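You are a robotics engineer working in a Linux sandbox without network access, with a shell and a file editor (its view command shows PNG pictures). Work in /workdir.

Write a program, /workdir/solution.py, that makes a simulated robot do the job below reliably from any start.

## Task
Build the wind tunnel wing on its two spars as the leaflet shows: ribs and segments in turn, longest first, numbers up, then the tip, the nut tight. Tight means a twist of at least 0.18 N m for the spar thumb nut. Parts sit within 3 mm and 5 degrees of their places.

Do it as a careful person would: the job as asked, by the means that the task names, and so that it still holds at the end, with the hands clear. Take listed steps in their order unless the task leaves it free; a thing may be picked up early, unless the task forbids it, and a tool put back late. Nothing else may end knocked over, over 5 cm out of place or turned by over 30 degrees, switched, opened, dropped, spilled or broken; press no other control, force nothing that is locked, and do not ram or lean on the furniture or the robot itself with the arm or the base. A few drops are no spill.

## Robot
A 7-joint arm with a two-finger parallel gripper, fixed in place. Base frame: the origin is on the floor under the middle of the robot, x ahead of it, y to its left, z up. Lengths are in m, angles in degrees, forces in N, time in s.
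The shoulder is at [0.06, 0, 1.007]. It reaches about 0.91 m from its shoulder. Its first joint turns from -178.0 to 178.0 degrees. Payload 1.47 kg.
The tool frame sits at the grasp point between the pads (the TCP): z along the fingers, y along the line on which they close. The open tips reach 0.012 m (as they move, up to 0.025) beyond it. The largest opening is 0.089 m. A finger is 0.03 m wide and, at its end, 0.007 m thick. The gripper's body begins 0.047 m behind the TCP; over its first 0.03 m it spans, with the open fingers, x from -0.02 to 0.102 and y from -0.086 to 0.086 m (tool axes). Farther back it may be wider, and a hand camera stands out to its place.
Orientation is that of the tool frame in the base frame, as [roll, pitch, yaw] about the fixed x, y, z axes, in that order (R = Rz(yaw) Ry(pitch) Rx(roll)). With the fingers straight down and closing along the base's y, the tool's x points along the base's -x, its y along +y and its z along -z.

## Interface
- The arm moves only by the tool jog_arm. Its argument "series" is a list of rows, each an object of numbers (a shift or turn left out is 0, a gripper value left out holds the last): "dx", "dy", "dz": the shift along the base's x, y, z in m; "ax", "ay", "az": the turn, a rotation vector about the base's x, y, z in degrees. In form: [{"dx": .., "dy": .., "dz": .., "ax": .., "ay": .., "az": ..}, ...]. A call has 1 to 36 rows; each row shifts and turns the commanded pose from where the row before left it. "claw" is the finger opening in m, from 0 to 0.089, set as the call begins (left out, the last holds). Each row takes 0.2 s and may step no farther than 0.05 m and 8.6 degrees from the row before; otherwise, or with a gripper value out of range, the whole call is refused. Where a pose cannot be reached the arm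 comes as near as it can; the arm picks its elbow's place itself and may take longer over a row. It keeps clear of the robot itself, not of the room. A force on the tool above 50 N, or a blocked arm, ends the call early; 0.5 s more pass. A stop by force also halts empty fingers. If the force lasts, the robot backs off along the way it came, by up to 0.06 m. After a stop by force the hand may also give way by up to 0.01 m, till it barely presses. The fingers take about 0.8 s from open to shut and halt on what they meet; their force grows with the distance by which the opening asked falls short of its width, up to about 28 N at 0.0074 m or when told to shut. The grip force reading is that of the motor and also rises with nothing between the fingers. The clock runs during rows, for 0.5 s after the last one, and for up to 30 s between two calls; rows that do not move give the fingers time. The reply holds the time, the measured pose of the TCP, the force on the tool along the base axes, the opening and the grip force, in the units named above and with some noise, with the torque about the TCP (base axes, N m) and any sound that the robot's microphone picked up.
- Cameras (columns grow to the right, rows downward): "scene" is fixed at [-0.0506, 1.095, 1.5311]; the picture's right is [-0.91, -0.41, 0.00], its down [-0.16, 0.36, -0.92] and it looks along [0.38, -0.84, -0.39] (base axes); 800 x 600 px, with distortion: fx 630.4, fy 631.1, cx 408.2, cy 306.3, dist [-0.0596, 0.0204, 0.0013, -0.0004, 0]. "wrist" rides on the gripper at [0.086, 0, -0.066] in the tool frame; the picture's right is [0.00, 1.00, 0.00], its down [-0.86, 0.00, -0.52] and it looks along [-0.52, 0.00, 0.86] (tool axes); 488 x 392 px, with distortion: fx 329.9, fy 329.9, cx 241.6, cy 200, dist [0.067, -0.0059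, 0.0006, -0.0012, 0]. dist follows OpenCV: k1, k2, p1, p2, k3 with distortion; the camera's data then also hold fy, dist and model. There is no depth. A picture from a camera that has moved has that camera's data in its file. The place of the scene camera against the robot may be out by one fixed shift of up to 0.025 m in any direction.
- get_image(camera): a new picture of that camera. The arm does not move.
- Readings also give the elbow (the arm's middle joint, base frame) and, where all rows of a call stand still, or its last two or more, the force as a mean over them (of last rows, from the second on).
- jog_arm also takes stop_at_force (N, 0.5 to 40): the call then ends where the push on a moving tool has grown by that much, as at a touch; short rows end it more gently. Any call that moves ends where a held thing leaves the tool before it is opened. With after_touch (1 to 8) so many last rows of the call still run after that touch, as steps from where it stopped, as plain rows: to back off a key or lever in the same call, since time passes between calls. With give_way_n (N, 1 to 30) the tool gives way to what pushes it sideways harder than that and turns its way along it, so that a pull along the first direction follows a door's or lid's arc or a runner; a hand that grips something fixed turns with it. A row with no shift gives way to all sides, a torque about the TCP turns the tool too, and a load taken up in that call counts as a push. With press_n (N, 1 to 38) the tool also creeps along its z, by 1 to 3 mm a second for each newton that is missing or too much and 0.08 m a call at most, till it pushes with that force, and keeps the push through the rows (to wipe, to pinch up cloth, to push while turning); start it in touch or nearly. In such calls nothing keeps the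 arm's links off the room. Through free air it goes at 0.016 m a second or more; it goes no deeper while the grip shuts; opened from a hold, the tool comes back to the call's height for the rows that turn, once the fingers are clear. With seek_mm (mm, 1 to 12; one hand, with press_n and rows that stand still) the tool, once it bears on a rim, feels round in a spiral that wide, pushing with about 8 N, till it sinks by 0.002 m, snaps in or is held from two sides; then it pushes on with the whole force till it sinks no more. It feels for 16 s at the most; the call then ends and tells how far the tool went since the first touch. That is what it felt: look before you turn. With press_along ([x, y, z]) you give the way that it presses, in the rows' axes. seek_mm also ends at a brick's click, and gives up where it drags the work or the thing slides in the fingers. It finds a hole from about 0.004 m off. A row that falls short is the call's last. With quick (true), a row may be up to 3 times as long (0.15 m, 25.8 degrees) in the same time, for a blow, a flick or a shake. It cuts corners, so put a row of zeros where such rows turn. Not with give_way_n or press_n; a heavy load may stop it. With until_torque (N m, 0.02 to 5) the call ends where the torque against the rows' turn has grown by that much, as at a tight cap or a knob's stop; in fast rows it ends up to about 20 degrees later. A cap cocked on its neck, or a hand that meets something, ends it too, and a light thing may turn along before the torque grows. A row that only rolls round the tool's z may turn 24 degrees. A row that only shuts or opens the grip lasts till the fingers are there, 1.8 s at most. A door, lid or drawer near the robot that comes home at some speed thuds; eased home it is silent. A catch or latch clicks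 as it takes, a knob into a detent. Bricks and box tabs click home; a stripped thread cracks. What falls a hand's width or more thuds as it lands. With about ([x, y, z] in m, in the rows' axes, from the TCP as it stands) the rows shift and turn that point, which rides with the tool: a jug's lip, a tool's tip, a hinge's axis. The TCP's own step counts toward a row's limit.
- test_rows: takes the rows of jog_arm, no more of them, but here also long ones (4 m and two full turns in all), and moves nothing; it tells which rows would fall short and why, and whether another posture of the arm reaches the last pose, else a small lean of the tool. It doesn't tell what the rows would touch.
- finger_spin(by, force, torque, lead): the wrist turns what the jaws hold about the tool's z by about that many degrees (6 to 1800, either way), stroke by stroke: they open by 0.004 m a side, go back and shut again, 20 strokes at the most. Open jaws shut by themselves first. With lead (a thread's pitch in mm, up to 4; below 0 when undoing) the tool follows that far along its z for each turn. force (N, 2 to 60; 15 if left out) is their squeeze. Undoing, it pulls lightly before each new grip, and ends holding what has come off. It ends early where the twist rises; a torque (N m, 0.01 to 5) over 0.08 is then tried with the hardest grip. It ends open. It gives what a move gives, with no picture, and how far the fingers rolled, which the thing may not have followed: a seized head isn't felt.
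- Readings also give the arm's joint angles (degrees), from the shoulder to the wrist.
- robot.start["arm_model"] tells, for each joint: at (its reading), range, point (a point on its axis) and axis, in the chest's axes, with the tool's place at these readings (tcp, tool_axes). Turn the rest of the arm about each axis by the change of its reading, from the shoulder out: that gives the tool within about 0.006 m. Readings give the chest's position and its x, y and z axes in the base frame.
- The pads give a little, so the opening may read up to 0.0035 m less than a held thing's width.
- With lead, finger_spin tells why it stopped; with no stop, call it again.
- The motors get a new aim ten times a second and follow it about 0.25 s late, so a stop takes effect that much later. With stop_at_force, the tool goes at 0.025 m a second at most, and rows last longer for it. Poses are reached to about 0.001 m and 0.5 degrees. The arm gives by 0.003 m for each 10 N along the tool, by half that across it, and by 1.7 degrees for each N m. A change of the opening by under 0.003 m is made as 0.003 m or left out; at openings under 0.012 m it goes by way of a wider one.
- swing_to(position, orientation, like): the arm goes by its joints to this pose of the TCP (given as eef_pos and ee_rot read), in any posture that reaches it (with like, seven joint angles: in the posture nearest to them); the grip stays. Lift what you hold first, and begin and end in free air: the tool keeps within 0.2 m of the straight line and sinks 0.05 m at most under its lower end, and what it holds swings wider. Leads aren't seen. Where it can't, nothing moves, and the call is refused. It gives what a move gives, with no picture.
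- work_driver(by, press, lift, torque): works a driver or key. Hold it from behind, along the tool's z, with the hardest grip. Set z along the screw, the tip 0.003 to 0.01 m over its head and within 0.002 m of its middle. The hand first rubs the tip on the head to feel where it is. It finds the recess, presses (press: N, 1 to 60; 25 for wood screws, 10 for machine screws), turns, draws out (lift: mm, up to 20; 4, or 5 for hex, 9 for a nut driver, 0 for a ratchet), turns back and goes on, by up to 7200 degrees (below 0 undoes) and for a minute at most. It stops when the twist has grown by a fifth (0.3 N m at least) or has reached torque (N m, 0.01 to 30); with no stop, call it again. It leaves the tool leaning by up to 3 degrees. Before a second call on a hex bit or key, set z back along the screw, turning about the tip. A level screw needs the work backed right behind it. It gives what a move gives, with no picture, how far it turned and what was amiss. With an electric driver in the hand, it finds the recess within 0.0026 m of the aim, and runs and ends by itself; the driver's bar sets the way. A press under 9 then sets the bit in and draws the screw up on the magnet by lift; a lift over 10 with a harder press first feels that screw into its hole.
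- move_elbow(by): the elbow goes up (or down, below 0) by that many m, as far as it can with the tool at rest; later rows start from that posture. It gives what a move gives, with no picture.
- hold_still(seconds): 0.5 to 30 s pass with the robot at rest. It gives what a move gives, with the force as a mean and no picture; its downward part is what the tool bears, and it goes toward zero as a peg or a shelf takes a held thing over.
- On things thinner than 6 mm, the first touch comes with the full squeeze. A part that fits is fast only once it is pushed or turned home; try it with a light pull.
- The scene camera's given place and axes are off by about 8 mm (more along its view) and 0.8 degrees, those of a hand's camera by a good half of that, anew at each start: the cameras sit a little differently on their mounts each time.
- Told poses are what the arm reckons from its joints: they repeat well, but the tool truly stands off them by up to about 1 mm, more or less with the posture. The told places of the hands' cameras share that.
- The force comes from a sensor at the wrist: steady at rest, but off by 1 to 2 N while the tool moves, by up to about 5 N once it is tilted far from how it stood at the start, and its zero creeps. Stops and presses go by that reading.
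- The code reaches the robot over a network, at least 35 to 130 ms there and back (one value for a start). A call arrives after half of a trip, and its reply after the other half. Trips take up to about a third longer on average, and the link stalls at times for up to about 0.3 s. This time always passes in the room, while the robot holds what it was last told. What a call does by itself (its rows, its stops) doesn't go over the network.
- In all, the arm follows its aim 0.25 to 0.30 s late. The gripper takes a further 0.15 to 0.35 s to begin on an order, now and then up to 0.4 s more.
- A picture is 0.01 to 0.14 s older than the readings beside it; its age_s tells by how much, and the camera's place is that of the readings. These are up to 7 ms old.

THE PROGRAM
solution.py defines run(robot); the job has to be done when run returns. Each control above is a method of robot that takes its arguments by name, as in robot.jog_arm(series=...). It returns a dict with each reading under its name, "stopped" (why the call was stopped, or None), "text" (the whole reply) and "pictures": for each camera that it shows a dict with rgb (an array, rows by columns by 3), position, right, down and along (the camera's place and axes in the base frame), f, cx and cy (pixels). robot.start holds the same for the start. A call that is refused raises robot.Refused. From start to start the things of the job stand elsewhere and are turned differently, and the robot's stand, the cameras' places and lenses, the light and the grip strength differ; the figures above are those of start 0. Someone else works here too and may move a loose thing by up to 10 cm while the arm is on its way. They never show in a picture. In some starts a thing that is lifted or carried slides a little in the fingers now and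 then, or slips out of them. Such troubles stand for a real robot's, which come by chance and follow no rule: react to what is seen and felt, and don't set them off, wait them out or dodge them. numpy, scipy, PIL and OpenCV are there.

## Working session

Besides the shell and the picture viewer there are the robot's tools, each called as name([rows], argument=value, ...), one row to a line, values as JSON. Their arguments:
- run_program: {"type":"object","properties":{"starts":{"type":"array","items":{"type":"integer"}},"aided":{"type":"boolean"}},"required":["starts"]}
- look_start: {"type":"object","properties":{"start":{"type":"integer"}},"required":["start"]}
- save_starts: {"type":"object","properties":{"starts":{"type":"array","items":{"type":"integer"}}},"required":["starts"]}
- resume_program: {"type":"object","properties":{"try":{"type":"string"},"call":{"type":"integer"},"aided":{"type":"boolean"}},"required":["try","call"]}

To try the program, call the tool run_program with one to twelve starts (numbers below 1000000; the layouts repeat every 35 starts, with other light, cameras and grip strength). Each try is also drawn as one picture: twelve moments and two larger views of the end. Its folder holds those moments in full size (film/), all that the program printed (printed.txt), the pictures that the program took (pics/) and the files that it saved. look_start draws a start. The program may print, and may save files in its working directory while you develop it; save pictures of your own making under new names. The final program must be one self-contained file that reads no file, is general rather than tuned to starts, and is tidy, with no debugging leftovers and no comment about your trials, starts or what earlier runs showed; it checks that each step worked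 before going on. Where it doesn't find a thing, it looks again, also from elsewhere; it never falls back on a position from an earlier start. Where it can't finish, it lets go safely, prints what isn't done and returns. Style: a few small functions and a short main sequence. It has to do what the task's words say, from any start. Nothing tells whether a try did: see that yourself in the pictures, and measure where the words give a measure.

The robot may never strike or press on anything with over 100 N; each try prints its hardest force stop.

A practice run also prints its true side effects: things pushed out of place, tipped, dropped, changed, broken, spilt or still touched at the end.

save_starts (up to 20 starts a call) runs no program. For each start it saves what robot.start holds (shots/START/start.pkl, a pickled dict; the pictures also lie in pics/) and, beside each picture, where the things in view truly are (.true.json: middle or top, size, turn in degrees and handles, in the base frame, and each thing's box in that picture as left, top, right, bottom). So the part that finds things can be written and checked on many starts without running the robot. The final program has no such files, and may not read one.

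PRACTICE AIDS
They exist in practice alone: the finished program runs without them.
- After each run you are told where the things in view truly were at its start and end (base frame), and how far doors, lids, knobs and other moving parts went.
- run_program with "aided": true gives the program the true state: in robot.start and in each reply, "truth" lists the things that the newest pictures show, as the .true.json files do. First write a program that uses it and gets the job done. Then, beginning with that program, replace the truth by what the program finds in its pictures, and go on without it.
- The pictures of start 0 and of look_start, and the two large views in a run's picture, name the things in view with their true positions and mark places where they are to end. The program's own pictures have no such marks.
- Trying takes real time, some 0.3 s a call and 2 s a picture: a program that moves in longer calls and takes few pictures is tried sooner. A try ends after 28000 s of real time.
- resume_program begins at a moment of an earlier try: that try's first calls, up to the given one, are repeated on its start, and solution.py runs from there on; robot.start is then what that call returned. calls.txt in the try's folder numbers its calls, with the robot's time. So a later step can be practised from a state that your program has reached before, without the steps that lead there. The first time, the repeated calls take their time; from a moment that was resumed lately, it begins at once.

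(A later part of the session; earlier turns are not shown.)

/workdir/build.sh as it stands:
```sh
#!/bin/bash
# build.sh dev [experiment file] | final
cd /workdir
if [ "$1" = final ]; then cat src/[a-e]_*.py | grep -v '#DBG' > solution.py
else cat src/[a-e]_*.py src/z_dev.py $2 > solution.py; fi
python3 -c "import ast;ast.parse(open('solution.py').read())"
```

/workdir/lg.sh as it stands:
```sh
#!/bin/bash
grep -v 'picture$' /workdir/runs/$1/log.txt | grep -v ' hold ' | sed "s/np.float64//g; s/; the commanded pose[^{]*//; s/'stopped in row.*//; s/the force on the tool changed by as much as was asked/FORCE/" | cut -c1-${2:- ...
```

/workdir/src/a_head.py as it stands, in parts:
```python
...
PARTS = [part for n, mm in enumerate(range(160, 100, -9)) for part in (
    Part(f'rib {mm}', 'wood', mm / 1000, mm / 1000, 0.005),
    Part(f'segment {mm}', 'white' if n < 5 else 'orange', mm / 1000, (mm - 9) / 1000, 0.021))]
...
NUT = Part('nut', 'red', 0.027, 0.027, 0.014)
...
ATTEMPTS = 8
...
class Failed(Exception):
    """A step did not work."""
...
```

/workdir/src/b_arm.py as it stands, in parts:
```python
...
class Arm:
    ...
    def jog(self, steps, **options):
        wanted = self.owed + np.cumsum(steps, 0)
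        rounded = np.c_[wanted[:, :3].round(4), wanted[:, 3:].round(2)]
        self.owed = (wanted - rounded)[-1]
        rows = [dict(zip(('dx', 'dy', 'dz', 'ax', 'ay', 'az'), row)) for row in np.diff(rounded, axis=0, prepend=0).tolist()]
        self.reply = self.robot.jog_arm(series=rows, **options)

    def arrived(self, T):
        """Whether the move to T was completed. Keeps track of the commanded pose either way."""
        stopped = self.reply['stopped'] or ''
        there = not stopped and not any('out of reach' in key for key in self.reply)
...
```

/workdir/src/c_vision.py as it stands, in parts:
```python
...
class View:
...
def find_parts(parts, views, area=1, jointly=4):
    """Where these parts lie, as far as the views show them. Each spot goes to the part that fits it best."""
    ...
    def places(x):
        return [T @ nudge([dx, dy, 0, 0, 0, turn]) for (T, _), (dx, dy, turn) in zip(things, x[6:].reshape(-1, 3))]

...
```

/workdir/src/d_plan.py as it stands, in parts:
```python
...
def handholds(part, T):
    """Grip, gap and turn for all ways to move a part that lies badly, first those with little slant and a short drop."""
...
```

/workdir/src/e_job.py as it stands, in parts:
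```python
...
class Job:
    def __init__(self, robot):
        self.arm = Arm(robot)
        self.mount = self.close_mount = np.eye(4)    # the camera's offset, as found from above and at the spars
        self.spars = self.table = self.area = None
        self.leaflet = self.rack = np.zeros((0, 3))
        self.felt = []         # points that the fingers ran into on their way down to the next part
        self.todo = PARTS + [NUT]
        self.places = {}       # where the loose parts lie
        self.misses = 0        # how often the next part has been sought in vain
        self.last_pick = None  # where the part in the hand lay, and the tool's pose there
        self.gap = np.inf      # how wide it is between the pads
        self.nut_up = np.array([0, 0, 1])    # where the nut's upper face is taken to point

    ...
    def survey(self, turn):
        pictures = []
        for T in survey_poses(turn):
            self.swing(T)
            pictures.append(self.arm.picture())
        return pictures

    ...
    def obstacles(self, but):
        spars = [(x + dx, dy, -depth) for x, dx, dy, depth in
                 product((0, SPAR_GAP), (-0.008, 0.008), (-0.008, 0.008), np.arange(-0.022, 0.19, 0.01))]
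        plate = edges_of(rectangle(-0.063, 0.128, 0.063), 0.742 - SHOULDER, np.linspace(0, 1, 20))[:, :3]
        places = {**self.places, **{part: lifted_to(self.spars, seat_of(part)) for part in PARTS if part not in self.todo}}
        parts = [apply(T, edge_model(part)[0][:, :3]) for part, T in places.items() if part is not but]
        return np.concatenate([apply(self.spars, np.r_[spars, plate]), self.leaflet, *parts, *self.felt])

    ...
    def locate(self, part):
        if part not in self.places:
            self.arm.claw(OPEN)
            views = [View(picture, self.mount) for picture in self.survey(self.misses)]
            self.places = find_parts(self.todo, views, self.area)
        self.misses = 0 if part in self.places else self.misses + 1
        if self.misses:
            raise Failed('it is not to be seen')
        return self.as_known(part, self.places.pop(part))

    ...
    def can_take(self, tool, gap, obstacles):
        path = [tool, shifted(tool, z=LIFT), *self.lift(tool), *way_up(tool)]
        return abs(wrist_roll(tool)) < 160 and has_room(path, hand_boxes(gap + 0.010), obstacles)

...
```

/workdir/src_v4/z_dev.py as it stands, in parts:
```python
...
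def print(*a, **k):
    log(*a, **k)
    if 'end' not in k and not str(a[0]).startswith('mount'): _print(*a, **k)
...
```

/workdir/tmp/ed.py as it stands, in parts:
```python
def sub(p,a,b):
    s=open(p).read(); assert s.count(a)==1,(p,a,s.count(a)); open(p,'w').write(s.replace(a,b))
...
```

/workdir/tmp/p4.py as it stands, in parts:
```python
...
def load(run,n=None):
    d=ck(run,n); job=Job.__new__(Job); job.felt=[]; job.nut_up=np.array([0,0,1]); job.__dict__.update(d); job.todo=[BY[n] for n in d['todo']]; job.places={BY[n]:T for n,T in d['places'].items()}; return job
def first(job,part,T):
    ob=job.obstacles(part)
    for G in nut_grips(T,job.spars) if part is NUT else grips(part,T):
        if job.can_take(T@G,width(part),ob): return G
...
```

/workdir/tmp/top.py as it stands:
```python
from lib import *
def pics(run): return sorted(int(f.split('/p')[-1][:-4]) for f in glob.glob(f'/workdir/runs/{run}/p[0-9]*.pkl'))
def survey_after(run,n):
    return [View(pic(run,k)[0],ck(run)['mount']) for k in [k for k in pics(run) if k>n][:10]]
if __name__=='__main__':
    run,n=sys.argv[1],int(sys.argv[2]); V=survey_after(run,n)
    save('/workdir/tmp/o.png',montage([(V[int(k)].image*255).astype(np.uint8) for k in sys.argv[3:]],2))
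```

```bash
cd /workdir && ./lg.sh 041_start265 220 | sed -n '1,140p' | grep -n -A14 -B12 'left the tool\|left tool' | head -70; cat runs/041_start265/printed.txt
```

```text
95-  1114 swin 0 t 1868.0 [0.511, -0.089, 1.1002] F [1.0, -0.7, 1.3] T [0.17, 0.17, -0.02] op 88.5 0.2 q [-3, -11, 0, 110, -17, 74, 103]  
96-  1117 swin 0 t 1871.1 [0.512, 0.0874, 1.1] F [1.1, -0.9, 1.1] T [0.16, 0.2, 0.0] op 88.5 0.0 q [17, -10, 2, 110, -17, 74, 103]  
97-  1120 swin 0 t 1873.6 [0.446, 0.2506, 1.1001] F [1.0, -0.7, 1.5] T [0.13, 0.21, 0.01] op 88.5 0.1 q [39, -11, 1, 110, -17, 74, 103]  
98-nut 0.93 [0]; GRIP nut [0. 0. 0.] 0
99-  1123 swin 0 t 1878.7 [0.5345, -0.2741, 1.0501] F [0.4, -0.4, 0.8] T [0.06, 0.08, -0.01] op 88.5 0.0 q [-28, 14, -3, 86, 1, 80, -1]  
100-  1124 jog_ 13 t 1882.7 [0.535, -0.2746, 0.8365] F [0.7, -0.5, 1.4] T [0.05, 0.12, -0.01] op 37.1 0.1 q [-30, 24, 0, 108, 0, 48, 0]  
101-seen nut [ 0.5345 -0.2747  0.73  ] 0.0 0.83 []
102-  1127 jog_ 3 t 1886.4 [0.5345, -0.2742, 0.7864] F [0.4, -0.3, 0.9] T [0.04, 0.07, -0.01] op 37.1 0.1 q [-30, 29, 0, 110, 0, 42, 0]  
103-seen nut [ 0.5344 -0.2745  0.73  ] 0.0 0.76 []
104-  1130 jog_ 8 t 1889.7 [0.5345, -0.2747, 0.7565] F [0.5, -0.3, 1.4] T [0.03, 0.09, -0.01] op 37.1 0.0 q [-30, 32, 0, 110, 0, 38, 0]  
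105-  1131 jog_ 3 t 1891.3 [0.5345, -0.2747, 0.7563] F [0.5, -0.5, 1.3] T [0.06, 0.09, -0.01] op 26.5 27.8 q [-30, 32, 0, 110, 0, 38, 0]  
106-  1133 jog_ 5 t 1894.0 [0.5339, -0.2743, 0.8358] F [0.7, -0.4, 0.8] T [0.05, 0.11, 0.0] op 26.5 27.8 q [-30, 24, 0, 108, 0, 48, 0]  
107:  1134 jog_ 18 t 1896.1 [0.5251, -0.1616, 0.8358] F [0.7, -0.3, 1.1] T [0.02, 0.12, -0.01] op 0.0 20.2 q [-28, 15, 10, 122, -4, 44, -36] stopped in row 8: the held thing left the tool{
108-nut: it was lost or held up on the way
109-  1135 jog_ 3 t 1897.9 [0.525, -0.1617, 0.8358] F [0.7, -0.3, 1.0] T [0.03, 0.12, -0.01] op 38.6 0.0 q [-28, 15, 10, 122, -4, 44, -36]  
110-  1137 jog_ 12 t 1902.0 [0.5254, -0.1615, 1.0502] F [0.7, -0.2, 0.3] T [0.02, 0.12, -0.01] op 38.6 0.0 q [-28, 2, 9, 100, -1, 77, -38]  
111-  1138 jog_ 3 t 1904.2 [0.5255, -0.1615, 1.0504] F [0.8, -0.3, 0.7] T [0.03, 0.13, -0.01] op 88.9 0.0 q [-28, 2, 9, 100, -1, 77, -38]  
112-  1140 swin 0 t 1908.1 [0.3917, 0.3189, 1.0997] F [0.2, 0.1, 0.8] T [-0.06, 0.05, -0.01] op 88.9 0.1 q [35, -11, 1, 110, 17, 74, -103]  
113-  1143 swin 0 t 1911.3 [0.4895, 0.1666, 1.0999] F [-0.1, 0.3, 0.6] T [-0.09, 0.01, -0.03] op 88.9 0.0 q [14, -11, 0, 110, 17, 74, -103]  
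114-  1146 swin 0 t 1913.7 [0.5195, -0.0161, 1.1003] F [0.3, -0.3, 0.8] T [-0.01, 0.07, 0.0] op 88.9 0.1 q [-9, -11, 0, 110, 17, 74, -103]  
115-  1149 swin 0 t 1916.8 [0.4773, -0.1933, 1.1003] F [0.3, -0.2, 0.6] T [-0.01, 0.07, 0.01] op 88.9 0.1 q [-30, -11, -3, 110, 17, 74, -102]  
116-  1152 swin 0 t 1919.2 [0.3797, -0.3305, 1.1002] F [0.7, -0.4, 1.0] T [0.04, 0.15, 0.02] op 88.9 0.2 q [-54, -11, 0, 110, 17, 74, -103]  
117-  1155 swin 0 t 1926.0 [0.3304, -0.3724, 1.1001] F [1.2, -0.7, 1.2] T [0.15, 0.17, -0.07] op 88.9 0.1 q [-50, -10, 3, 110, -16, 74, 102]  
118-  1158 swin 0 t 1929.1 [0.4455, -0.2517, 1.1002] F [1.0, -0.8, 1.4] T [0.18, 0.14, -0.05] op 88.9 0.0 q [-27, -10, 1, 110, -17, 74, 103]  
119-  1161 swin 0 t 1931.5 [0.5107, -0.0883, 1.1001] F [1.6, -0.7, 1.5] T [0.19, 0.25, -0.04] op 88.9 0.0 q [-4, -11, 0, 110, -17, 74, 103]  
120-  1164 swin 0 t 1934.6 [0.5112, 0.0868, 1.1002] F [1.2, -0.8, 1.4] T [0.16, 0.2, -0.01] op 88.9 0.0 q [17, -11, 2, 110, -16, 74, 102]  
121-  1167 swin 0 t 1937.0 [0.4454, 0.2499, 1.1003] F [0.7, -0.9, 1.4] T [0.17, 0.16, 0.04] op 88.9 0.0 q [39, -11, 2, 110, -17, 73, 102]  
nut: it does not catch the thread this way up
nut: it was lost or held up on the way
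```

```bash
cd /workdir && ./ev.sh 040_start265 | head -30; cat tmp/p4.py; ls runs | tail -20
```

```text
 <survey>
nut 0|s0.82|s0.78|held [-0.6 0.2 -0.1] [-0.4 -0.8 -0.2] 0.78|thread at 941.8|nut: it does not catch the thread this way up|RIGHT [0.5514 -0.2353 0.744] -1.0 26.71 [-81 39 0] [0.7154 0.2264 0.7624] [0.36 -0.53 -0.77] -105
nut [45 -22 -0] -92|s0.77|s0.84|askew [179.9 0.2 -2.7]|high road 1.05 !1032:23: held thing left tool; commanded pose is |nut: it was lost or held up on the way|nut 0.92 [0];|RIGHT [0.5822 0.2271 0.744] -1.0 26.68 [83 36 -0] [0.7294 0.1858 0.7624] [-0.04 0.64 -0.77] 102
nut [-46 -20 0] 92|s0.79|s0.77 !1079: {'forearm leant on something, up to 32 N':  !1080:7: arm was blocked (forearm on something out !1081: {'forearm leant on something, up to 8 N': ' !1082: {'forearm leant on something, up to 5 N': ' !1083: {'forearm leant on something, up to 5 N': ' !1084: {'forearm leant on something, up to 5 N': ' !1085: {'hardest press of base, trunk or arm so fa !1086: {'hardest press of base, trunk or arm so fa !1087: {'hardest press of base, trunk or arm so fa !1088: {'hardest press of base, trunk or arm so fa !1089: {'hardest press of base, trunk or arm so fa !1091: {'hardest press of base, trunk or arm so fa !1092: {'hardest press of base, trunk or arm so fa !1094: {'hardest press of base, trunk or arm so fa !1095: {'hardest press of base, trunk or arm so fa !1097: {'hardest press of base, trunk or arm so fa !1098: {'hardest press of base, trunk or arm so fa !1100: {'hardest press of base, trunk or arm so fa !1101: {'hardest press of base, trunk or arm so fa !1103: {'hardest press of base, trunk or arm so fa !1104: {'hardest press of base, trunk or arm so fa !1106: {'hardest press of base, trunk or arm so fa !1107: {'hardest press of base, trunk or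 arm so fa !1109: {'hardest press of base, trunk or arm so fa !1110: {'hardest press of base, trunk or arm so fa !1112: {'hardest press of base, trunk or arm so fa !1113: {'hardest press of base, trunk or arm so fa !1115: {'hardest press of base, trunk or arm so fa !1116: {'hardest press of base, trunk or arm so fa <survey>
nut 0 !1118: {'hardest press of base, trunk or arm so fa !1119: {'hardest press of base, trunk or arm so fa !1120: {'hardest press of base, trunk or arm so fa|s0.87|nut: it does not lie as it seemed to !1122: {'hardest press of base, trunk or arm so fa !1123: {'hardest press of base, trunk or arm so fa !1124: {'hardest press of base, trunk or arm so fa|RIGHT [0.6998 0.2505 0.744] -1.0 26.68 [-84 -33 0] [0.7125 0.2256 0.7593] [0.51 -0.57 -0.64] 68
nut [37 15 -0] 89 !1125: {'hardest press of base, trunk or arm so fa !1126: {'hardest press of base, trunk or arm so fa !1127: {'hardest press of base, trunk or arm so fa|s0.88|askew [178.8 0 1]|nut: it does not lie as it seemed to !1129: {'hardest press of base, trunk or arm so fa !1130: {'hardest press of base, trunk or arm so fa !1131: {'hardest press of base, trunk or arm so fa
nut [-1 -1 -0] 0 !1132: {'hardest press of base, trunk or arm so fa !1133: {'hardest press of base, trunk or arm so fa !1134: {'hardest press of base, trunk or arm so fa|s0.87|nut: it does not lie as it seemed to !1136: {'hardest press of base, trunk or arm so fa !1137: {'hardest press of base, trunk or arm so fa !1138: {'hardest press of base, trunk or arm so fa|RIGHT [0.6994 0.2507 0.744] -1.0 26.68 [-33 84 -0] [0.7164 0.227 0.7624] [0.34 -0.55 -0.77] -102
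nut [18 -47 0] 0 !1139: {'hardest press of base, trunk or arm so fa !1140: {'hardest press of base, trunk or arm so fa !1141: {'hardest press of base, trunk or arm so fa|s0.79|nut: it does not lie as it seemed to !1143: {'hardest press of base, trunk or arm so fa !1144: {'hardest press of base, trunk or arm so fa !1145: {'hardest press of base, trunk or arm so fa
nut 0 !1146: {'hardest press of base, trunk or arm so fa !1147: {'hardest press of base, trunk or arm so fa !1148: {'hardest press of base, trunk or arm so fa|s0.89|nut: it does not lie as it seemed to !1150: {'hardest press of base, trunk or arm so fa !1151: {'hardest press of base, trunk or arm so fa !1152: {'hardest press of base, trunk or arm so fa|RIGHT [0.6997 0.2506 0.744] -1.0 26.68 [-33 84 -0] [0.7164 0.227 0.7624] [0.33 -0.55 -0.77] -102
nut [18 -47 0] 0 !1153: {'hardest press of base, trunk or arm so fa !1154: {'hardest press of base, trunk or arm so fa !1155: {'hardest press of base, trunk or arm so fa|s0.8 !1157: {'hardest press of base, trunk or arm so fa !1158: {'hardest press of base, trunk or arm so fa|s0.76|nut: it does not lie as it seemed to !1160: {'hardest press of base, trunk or arm so fa !1161: {'hardest press of base, trunk or arm so fa !1162: {'hardest press of base, trunk or arm so fa|Traceback (most recent call last):|<run_path>.Failed: nut could not be put on
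from lib import *
import types
def log(*a,**k): pass
exec(''.join(l for l in open('/workdir/src/e_job.py') if '#DBG' not in l))
def load(run,n=None):
    d=ck(run,n); job=Job.__new__(Job); job.felt=[]; job.nut_up=np.array([0,0,1]); job.__dict__.update(d); job.todo=[BY[n] for n in d['todo']]; job.places={BY[n]:T for n,T in d['places'].items()}; return job
def first(job,part,T):
    ob=job.obstacles(part)
    for G in nut_grips(T,job.spars) if part is NUT else grips(part,T):
        if job.can_take(T@G,width(part),ob): return G
if __name__=='__main__':
    real=forearm_is_clear
    for r in sorted(glob.glob('/workdir/runs/03[58]*')+glob.glob('/workdir/runs/029*')):
        r=r.split('/')[-1]; job=load(r); out=[]
        for part in PARTS+[NUT]:
            if part in job.places:
                T=job.places.pop(part)
                forearm_is_clear=real; a=first(job,part,T); forearm_is_clear=lambda *a:True; b=first(job,part,T)
                if a is None or not np.allclose(a,b): out.append((part.name,None if a is None else turn_between(b,a).round().tolist()))
            job.todo.remove(part)
        print(r[-8:],out,end=' ')
035_start256
035_start257
035_start258
035_start260
036_start252
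037_start252
038_start262
038_start263
038_start264
038_start265
038_start266
038_start268
038_start270
038_start272
038_start273
038_start277
038_start279
039_start265
040_start265
041_start265
```

```bash
cd /workdir/tmp && cat lib.py ed.py; cat > p5.py <<'E'
from p4 import *
import p4
r=[x for x in sorted(glob.glob('/workdir/runs/*start211'))]
print(r)
for r in r[-1:]:
    r=r.split('/')[-1]; job=load(r)
    for part in PARTS+[NUT]:
        if part in job.places:
            T=job.places.pop(part)
            a=first(job,part,T)
            if a is None:
                print(part.name,T.round(3)); 
                ob=job.obstacles(part)
                h=next((hold for hold in handholds(part, T) if job.can_take(T @ hold[0], hold[1], ob)), None)
                print(h)
        job.todo.remove(part)
E
time python3 p5.py
```

```text
import sys,time,os; sys.path.insert(0,'/workdir');sys.path.insert(0,'/workdir/tmp')
from tools import *
exec(''.join(l for n in ('a_head','b_arm','c_vision','d_plan') for l in open(f'/workdir/src/{n}.py') if '#DBG' not in l or os.environ.get('DBG')))
BY={p.name:p for p in PARTS+[NUT]}
def pic(run,n): return pickle.load(open(f'/workdir/runs/{run}/p{n}.pkl','rb'))
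def ck(run,n=None):
    if n is None: n=min(int(f.split('ck')[-1][:-4]) for f in glob.glob(f'/workdir/runs/{run}/ck*.pkl'))
    return pickle.load(open(f'/workdir/runs/{run}/ck{n}.pkl','rb'))[0]
def toolpose(r):
    T=pose(r['eef_pos']); T[:3,:3]=Rotation.from_euler('xyz',r['ee_rot'],degrees=True).as_matrix(); return T
def events(run,key):
    n=None;out=[]
    for l in open(f'/workdir/runs/{run}/log.txt'):
        if l.endswith('picture\n'): n=int(l.split()[0])
        if l.startswith(key+' '):
            w=l.split(); out.append((n,BY[w[1] if w[1] in BY else w[1]+' '+w[2]]))
    return out
def draw(view,T,edges,s=1,col=(255,0,255),im=None):
    if im is None: im=cv2.resize((view.image*255).astype(np.uint8),None,fx=s,fy=s,interpolation=cv2.INTER_CUBIC)
    for p in view.project(T,edges[:,:3]):
        x,y=np.int32(np.round((p+0.5)*s-0.5))
        if 0<=x<im.shape[1] and 0<=y<im.shape[0]: im[y,x]=col
    return im
def sub(p,a,b):
    s=open(p).read(); assert s.count(a)==1,(p,a,s.count(a)); open(p,'w').write(s.replace(a,b))
def between(p,a,b,new):
    s=open(p).read(); i=s.index(a); j=s.index(b,i); open(p,'w').write(s[:i]+new+s[j:])
A,B,C,D,E=['/workdir/src/'+n for n in ('a_head.py','b_arm.py','c_vision.py','d_plan.py','e_job.py')]
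['/workdir/runs/029_start211']
segment 142 [[ 0.997 -0.066  0.03   0.483]
 [ 0.066  0.997 -0.025 -0.627]
 [-0.028  0.027  0.999  0.709]
 [ 0.     0.     0.     1.   ]]
None
real	0m3.000s
user	0m2.885s
sys	0m0.140s
```

```bash
cd /workdir && ./ev.sh 029_start211 | head -9 | cut -c1-400; cat tmp/evalfind.py; ls runs/029_start211 | head -30
```

```text
|mount [1.34 0.67 -8.16 0.19 0.01 0.19] 0.88|mount [0.11 0.11 -0.04 0.01 -0.01 -0] 0.88 <survey>|mount [-0.21 -0.48 -0.36 -0.07 0.02 0.05] 0.83|spars [0.6512 -0.1348 0.938] -90.07 0.83|ck51 <survey>
rib 160 13|s0.9|s0.81|held [0.8 0 1] [0.1 0.1 -0.3] 0.8|r902 896 0.32|seated 0.4 0.76 0.89 0.0|ck111
seg 160 143|s0.86|s0.8|held [-1.2 0.1 1] [0.1 0.3 -0] 0.96 !136: thud|r894 869 0.26|seated -2.6 0.51 0.71 0.0|ck140 <survey>
rib 151 -153|s0.91|s0.83|held [-0.2 0.1 0.9] [0 0 -0.1] 0.9|B939.7|r902 877 0.27|seated 1.4 0.6 0.68 0.0|ck203
seg 151 100|s0.91|s0.83|held [-0.4 0.1 1.3] [0 0.1 -0] 0.92|B939.9 !231: thud|r893 872 0.25|seated 0.9 0.56 0.68 0.0|ck235
rib 142 -11|s0.92|s0.85|held [0.7 0 1.3] [-0.3 0.1 -0.3] 0.85|r901 888 0.32|seated 0.1 0.72 0.89 0.0|ck263
seg 142 [0 -30 0] 121|s0.19|segment 142: it is no longer where it was <survey>
seg 142 [6 0 0] -74|s0.92|s0.85|held [-0.1 0.7 0.4] [1.9 0 0.3] 0.9|B939.5|r890 860 0.26|seated -1.1 0.48 0.74 0.0|ck334
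rib 133 5|s0.95|s0.86|held [0 0 0.8] [0 0.1 -0.1] 0.84|B939.6|r902 879 0.32|seated -0.6 0.42 0.87 0.0|ck365
import os; os.environ['OMP_NUM_THREADS']=os.environ['OPENBLAS_NUM_THREADS']='1'
from top import *
import multiprocessing as mp
cv2.setNumThreads(1)
NAMES={}
for i,o in enumerate('first second third fourth fifth sixth seventh'.split()):
    NAMES[f'{o} wing rib']=PARTS[2*i]; NAMES[f'{o} wing segment']=PARTS[2*i+1]
NAMES['wing tip']=PARTS[-1]; NAMES['spar thumb nut']=NUT
RUNS=[r.split('/')[-1] for r in sorted(glob.glob('/workdir/runs/0[2-9]*_start*')) if glob.glob(r+'/ck*.pkl') and len(glob.glob(r+'/p[0-9]*.pkl'))>=16 and pics(r.split('/')[-1])[0]<5]
def area_of(V,spars):
    _,area=find_leaflet(V); table=table_corners(V)
    return area & (norm((GRID-spars[:3,3])[...,:2],axis=2)>0.025) & np.all((GRID[...,:2]>table[0]-0.06)&(GRID[...,:2]<table[1]+0.06),2)
def smount(run):
    c=ck(run)
    if 'close_mount' in c: return c['mount']
    import re
    L=[l for l in open(f'/workdir/runs/{run}/log.txt') if 'mount [' in l][:2]; M=np.eye(4)
    for l in L: M=M@nudge([float(x) for x in re.search(r'mount \[(.*?)\]',l).group(1).split()])
    return M
def one(run):
    c=ck(run); M=smount(run); V=[View(pic(run,k)[0],M) for k in pics(run)[:10]]
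    area=area_of(V,c['spars'])
    t=time.time(); P=find_parts(PARTS+[NUT],V,area); t=time.time()-t
    tr=truth(int(run.split('start')[1])%35); out=[]
    for n,p in NAMES.items():
        if p not in P: out.append(p.name+' MISSING'); continue
        if n not in tr: continue
        d=norm(apply(P[p],middle(p))-tr[n]['centre'])*1000; a=0 if p is NUT else (heading(P[p][:,0])-tr[n]['yaw']+180)%360-180
        tilt=np.degrees(np.arccos(min(1,P[p][2,2])))
        if d>5 or abs(a)>4 or tilt>1: out.append(f'{p.name} d{d:.0f} a{a:.0f} t{tilt:.0f}')
    S=find_spars(V); out.append("" if S is not None and norm((S-c["spars"])[:2,3])<0.004 else "SPARS")
    return run,round(t),out
if __name__=='__main__':
    with mp.Pool(2) as pool:
        for r in pool.imap(one,[r for r in RUNS if len(sys.argv)<2 or any(a in r for a in sys.argv[1:])]): print(*r,flush=True)
calls.txt
ck1011.pkl
ck111.pkl
ck140.pkl
ck203.pkl
ck235.pkl
ck263.pkl
ck334.pkl
ck365.pkl
ck394.pkl
ck425.pkl
ck494.pkl
ck51.pkl
ck588.pkl
ck616.pkl
ck676.pkl
ck705.pkl
ck733.pkl
ck757.pkl
film
film.png
log.txt
p1011.pkl
p111.pkl
p116.pkl
p119.pkl
p12.pkl
p127.pkl
p140.pkl
p146.pkl
```

```bash
cd /workdir/tmp && time python3 evalfind.py start211 start265 start277 start258 2>&1 | tail
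```

```text
029_start211 27 ['']
035_start258 28 ['']
038_start265 28 ['']
038_start277 40 ['']
real	1m10.128s
user	2m3.535s
sys	0m2.046s
```

```bash
cd /workdir/tmp && python3 - <<'E'
from ed import *
sub(B,"        self.reply = self.robot.jog_arm(series=rows, **options)\n","""        try:
            self.reply = self.robot.jog_arm(series=rows, **options)
        except self.robot.Refused as refusal:
            raise Failed(f'a move was refused ({refusal})') from refusal
""")
sub(E,"        self.misses = 0        # how often the next part has been sought in vain\n","        self.searches = 0      # how often the table has been searched for the next part\n")
sub(E,"""self.survey(self.misses)]
            self.places = find_parts(self.todo, views, self.area)
        self.misses = 0 if part in self.places else self.misses + 1
        if self.misses:
""","""self.survey(self.searches)]
            self.places = find_parts(self.todo, views, self.area)
            self.searches += 1
        if part not in self.places:
""")
sub(E,"        self.felt = []\n        for _ in range(ATTEMPTS)","        self.felt, self.searches = [], 0\n        for _ in range(ATTEMPTS)")
E
cd .. && ./build.sh dev
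```

```text
(no output)
```

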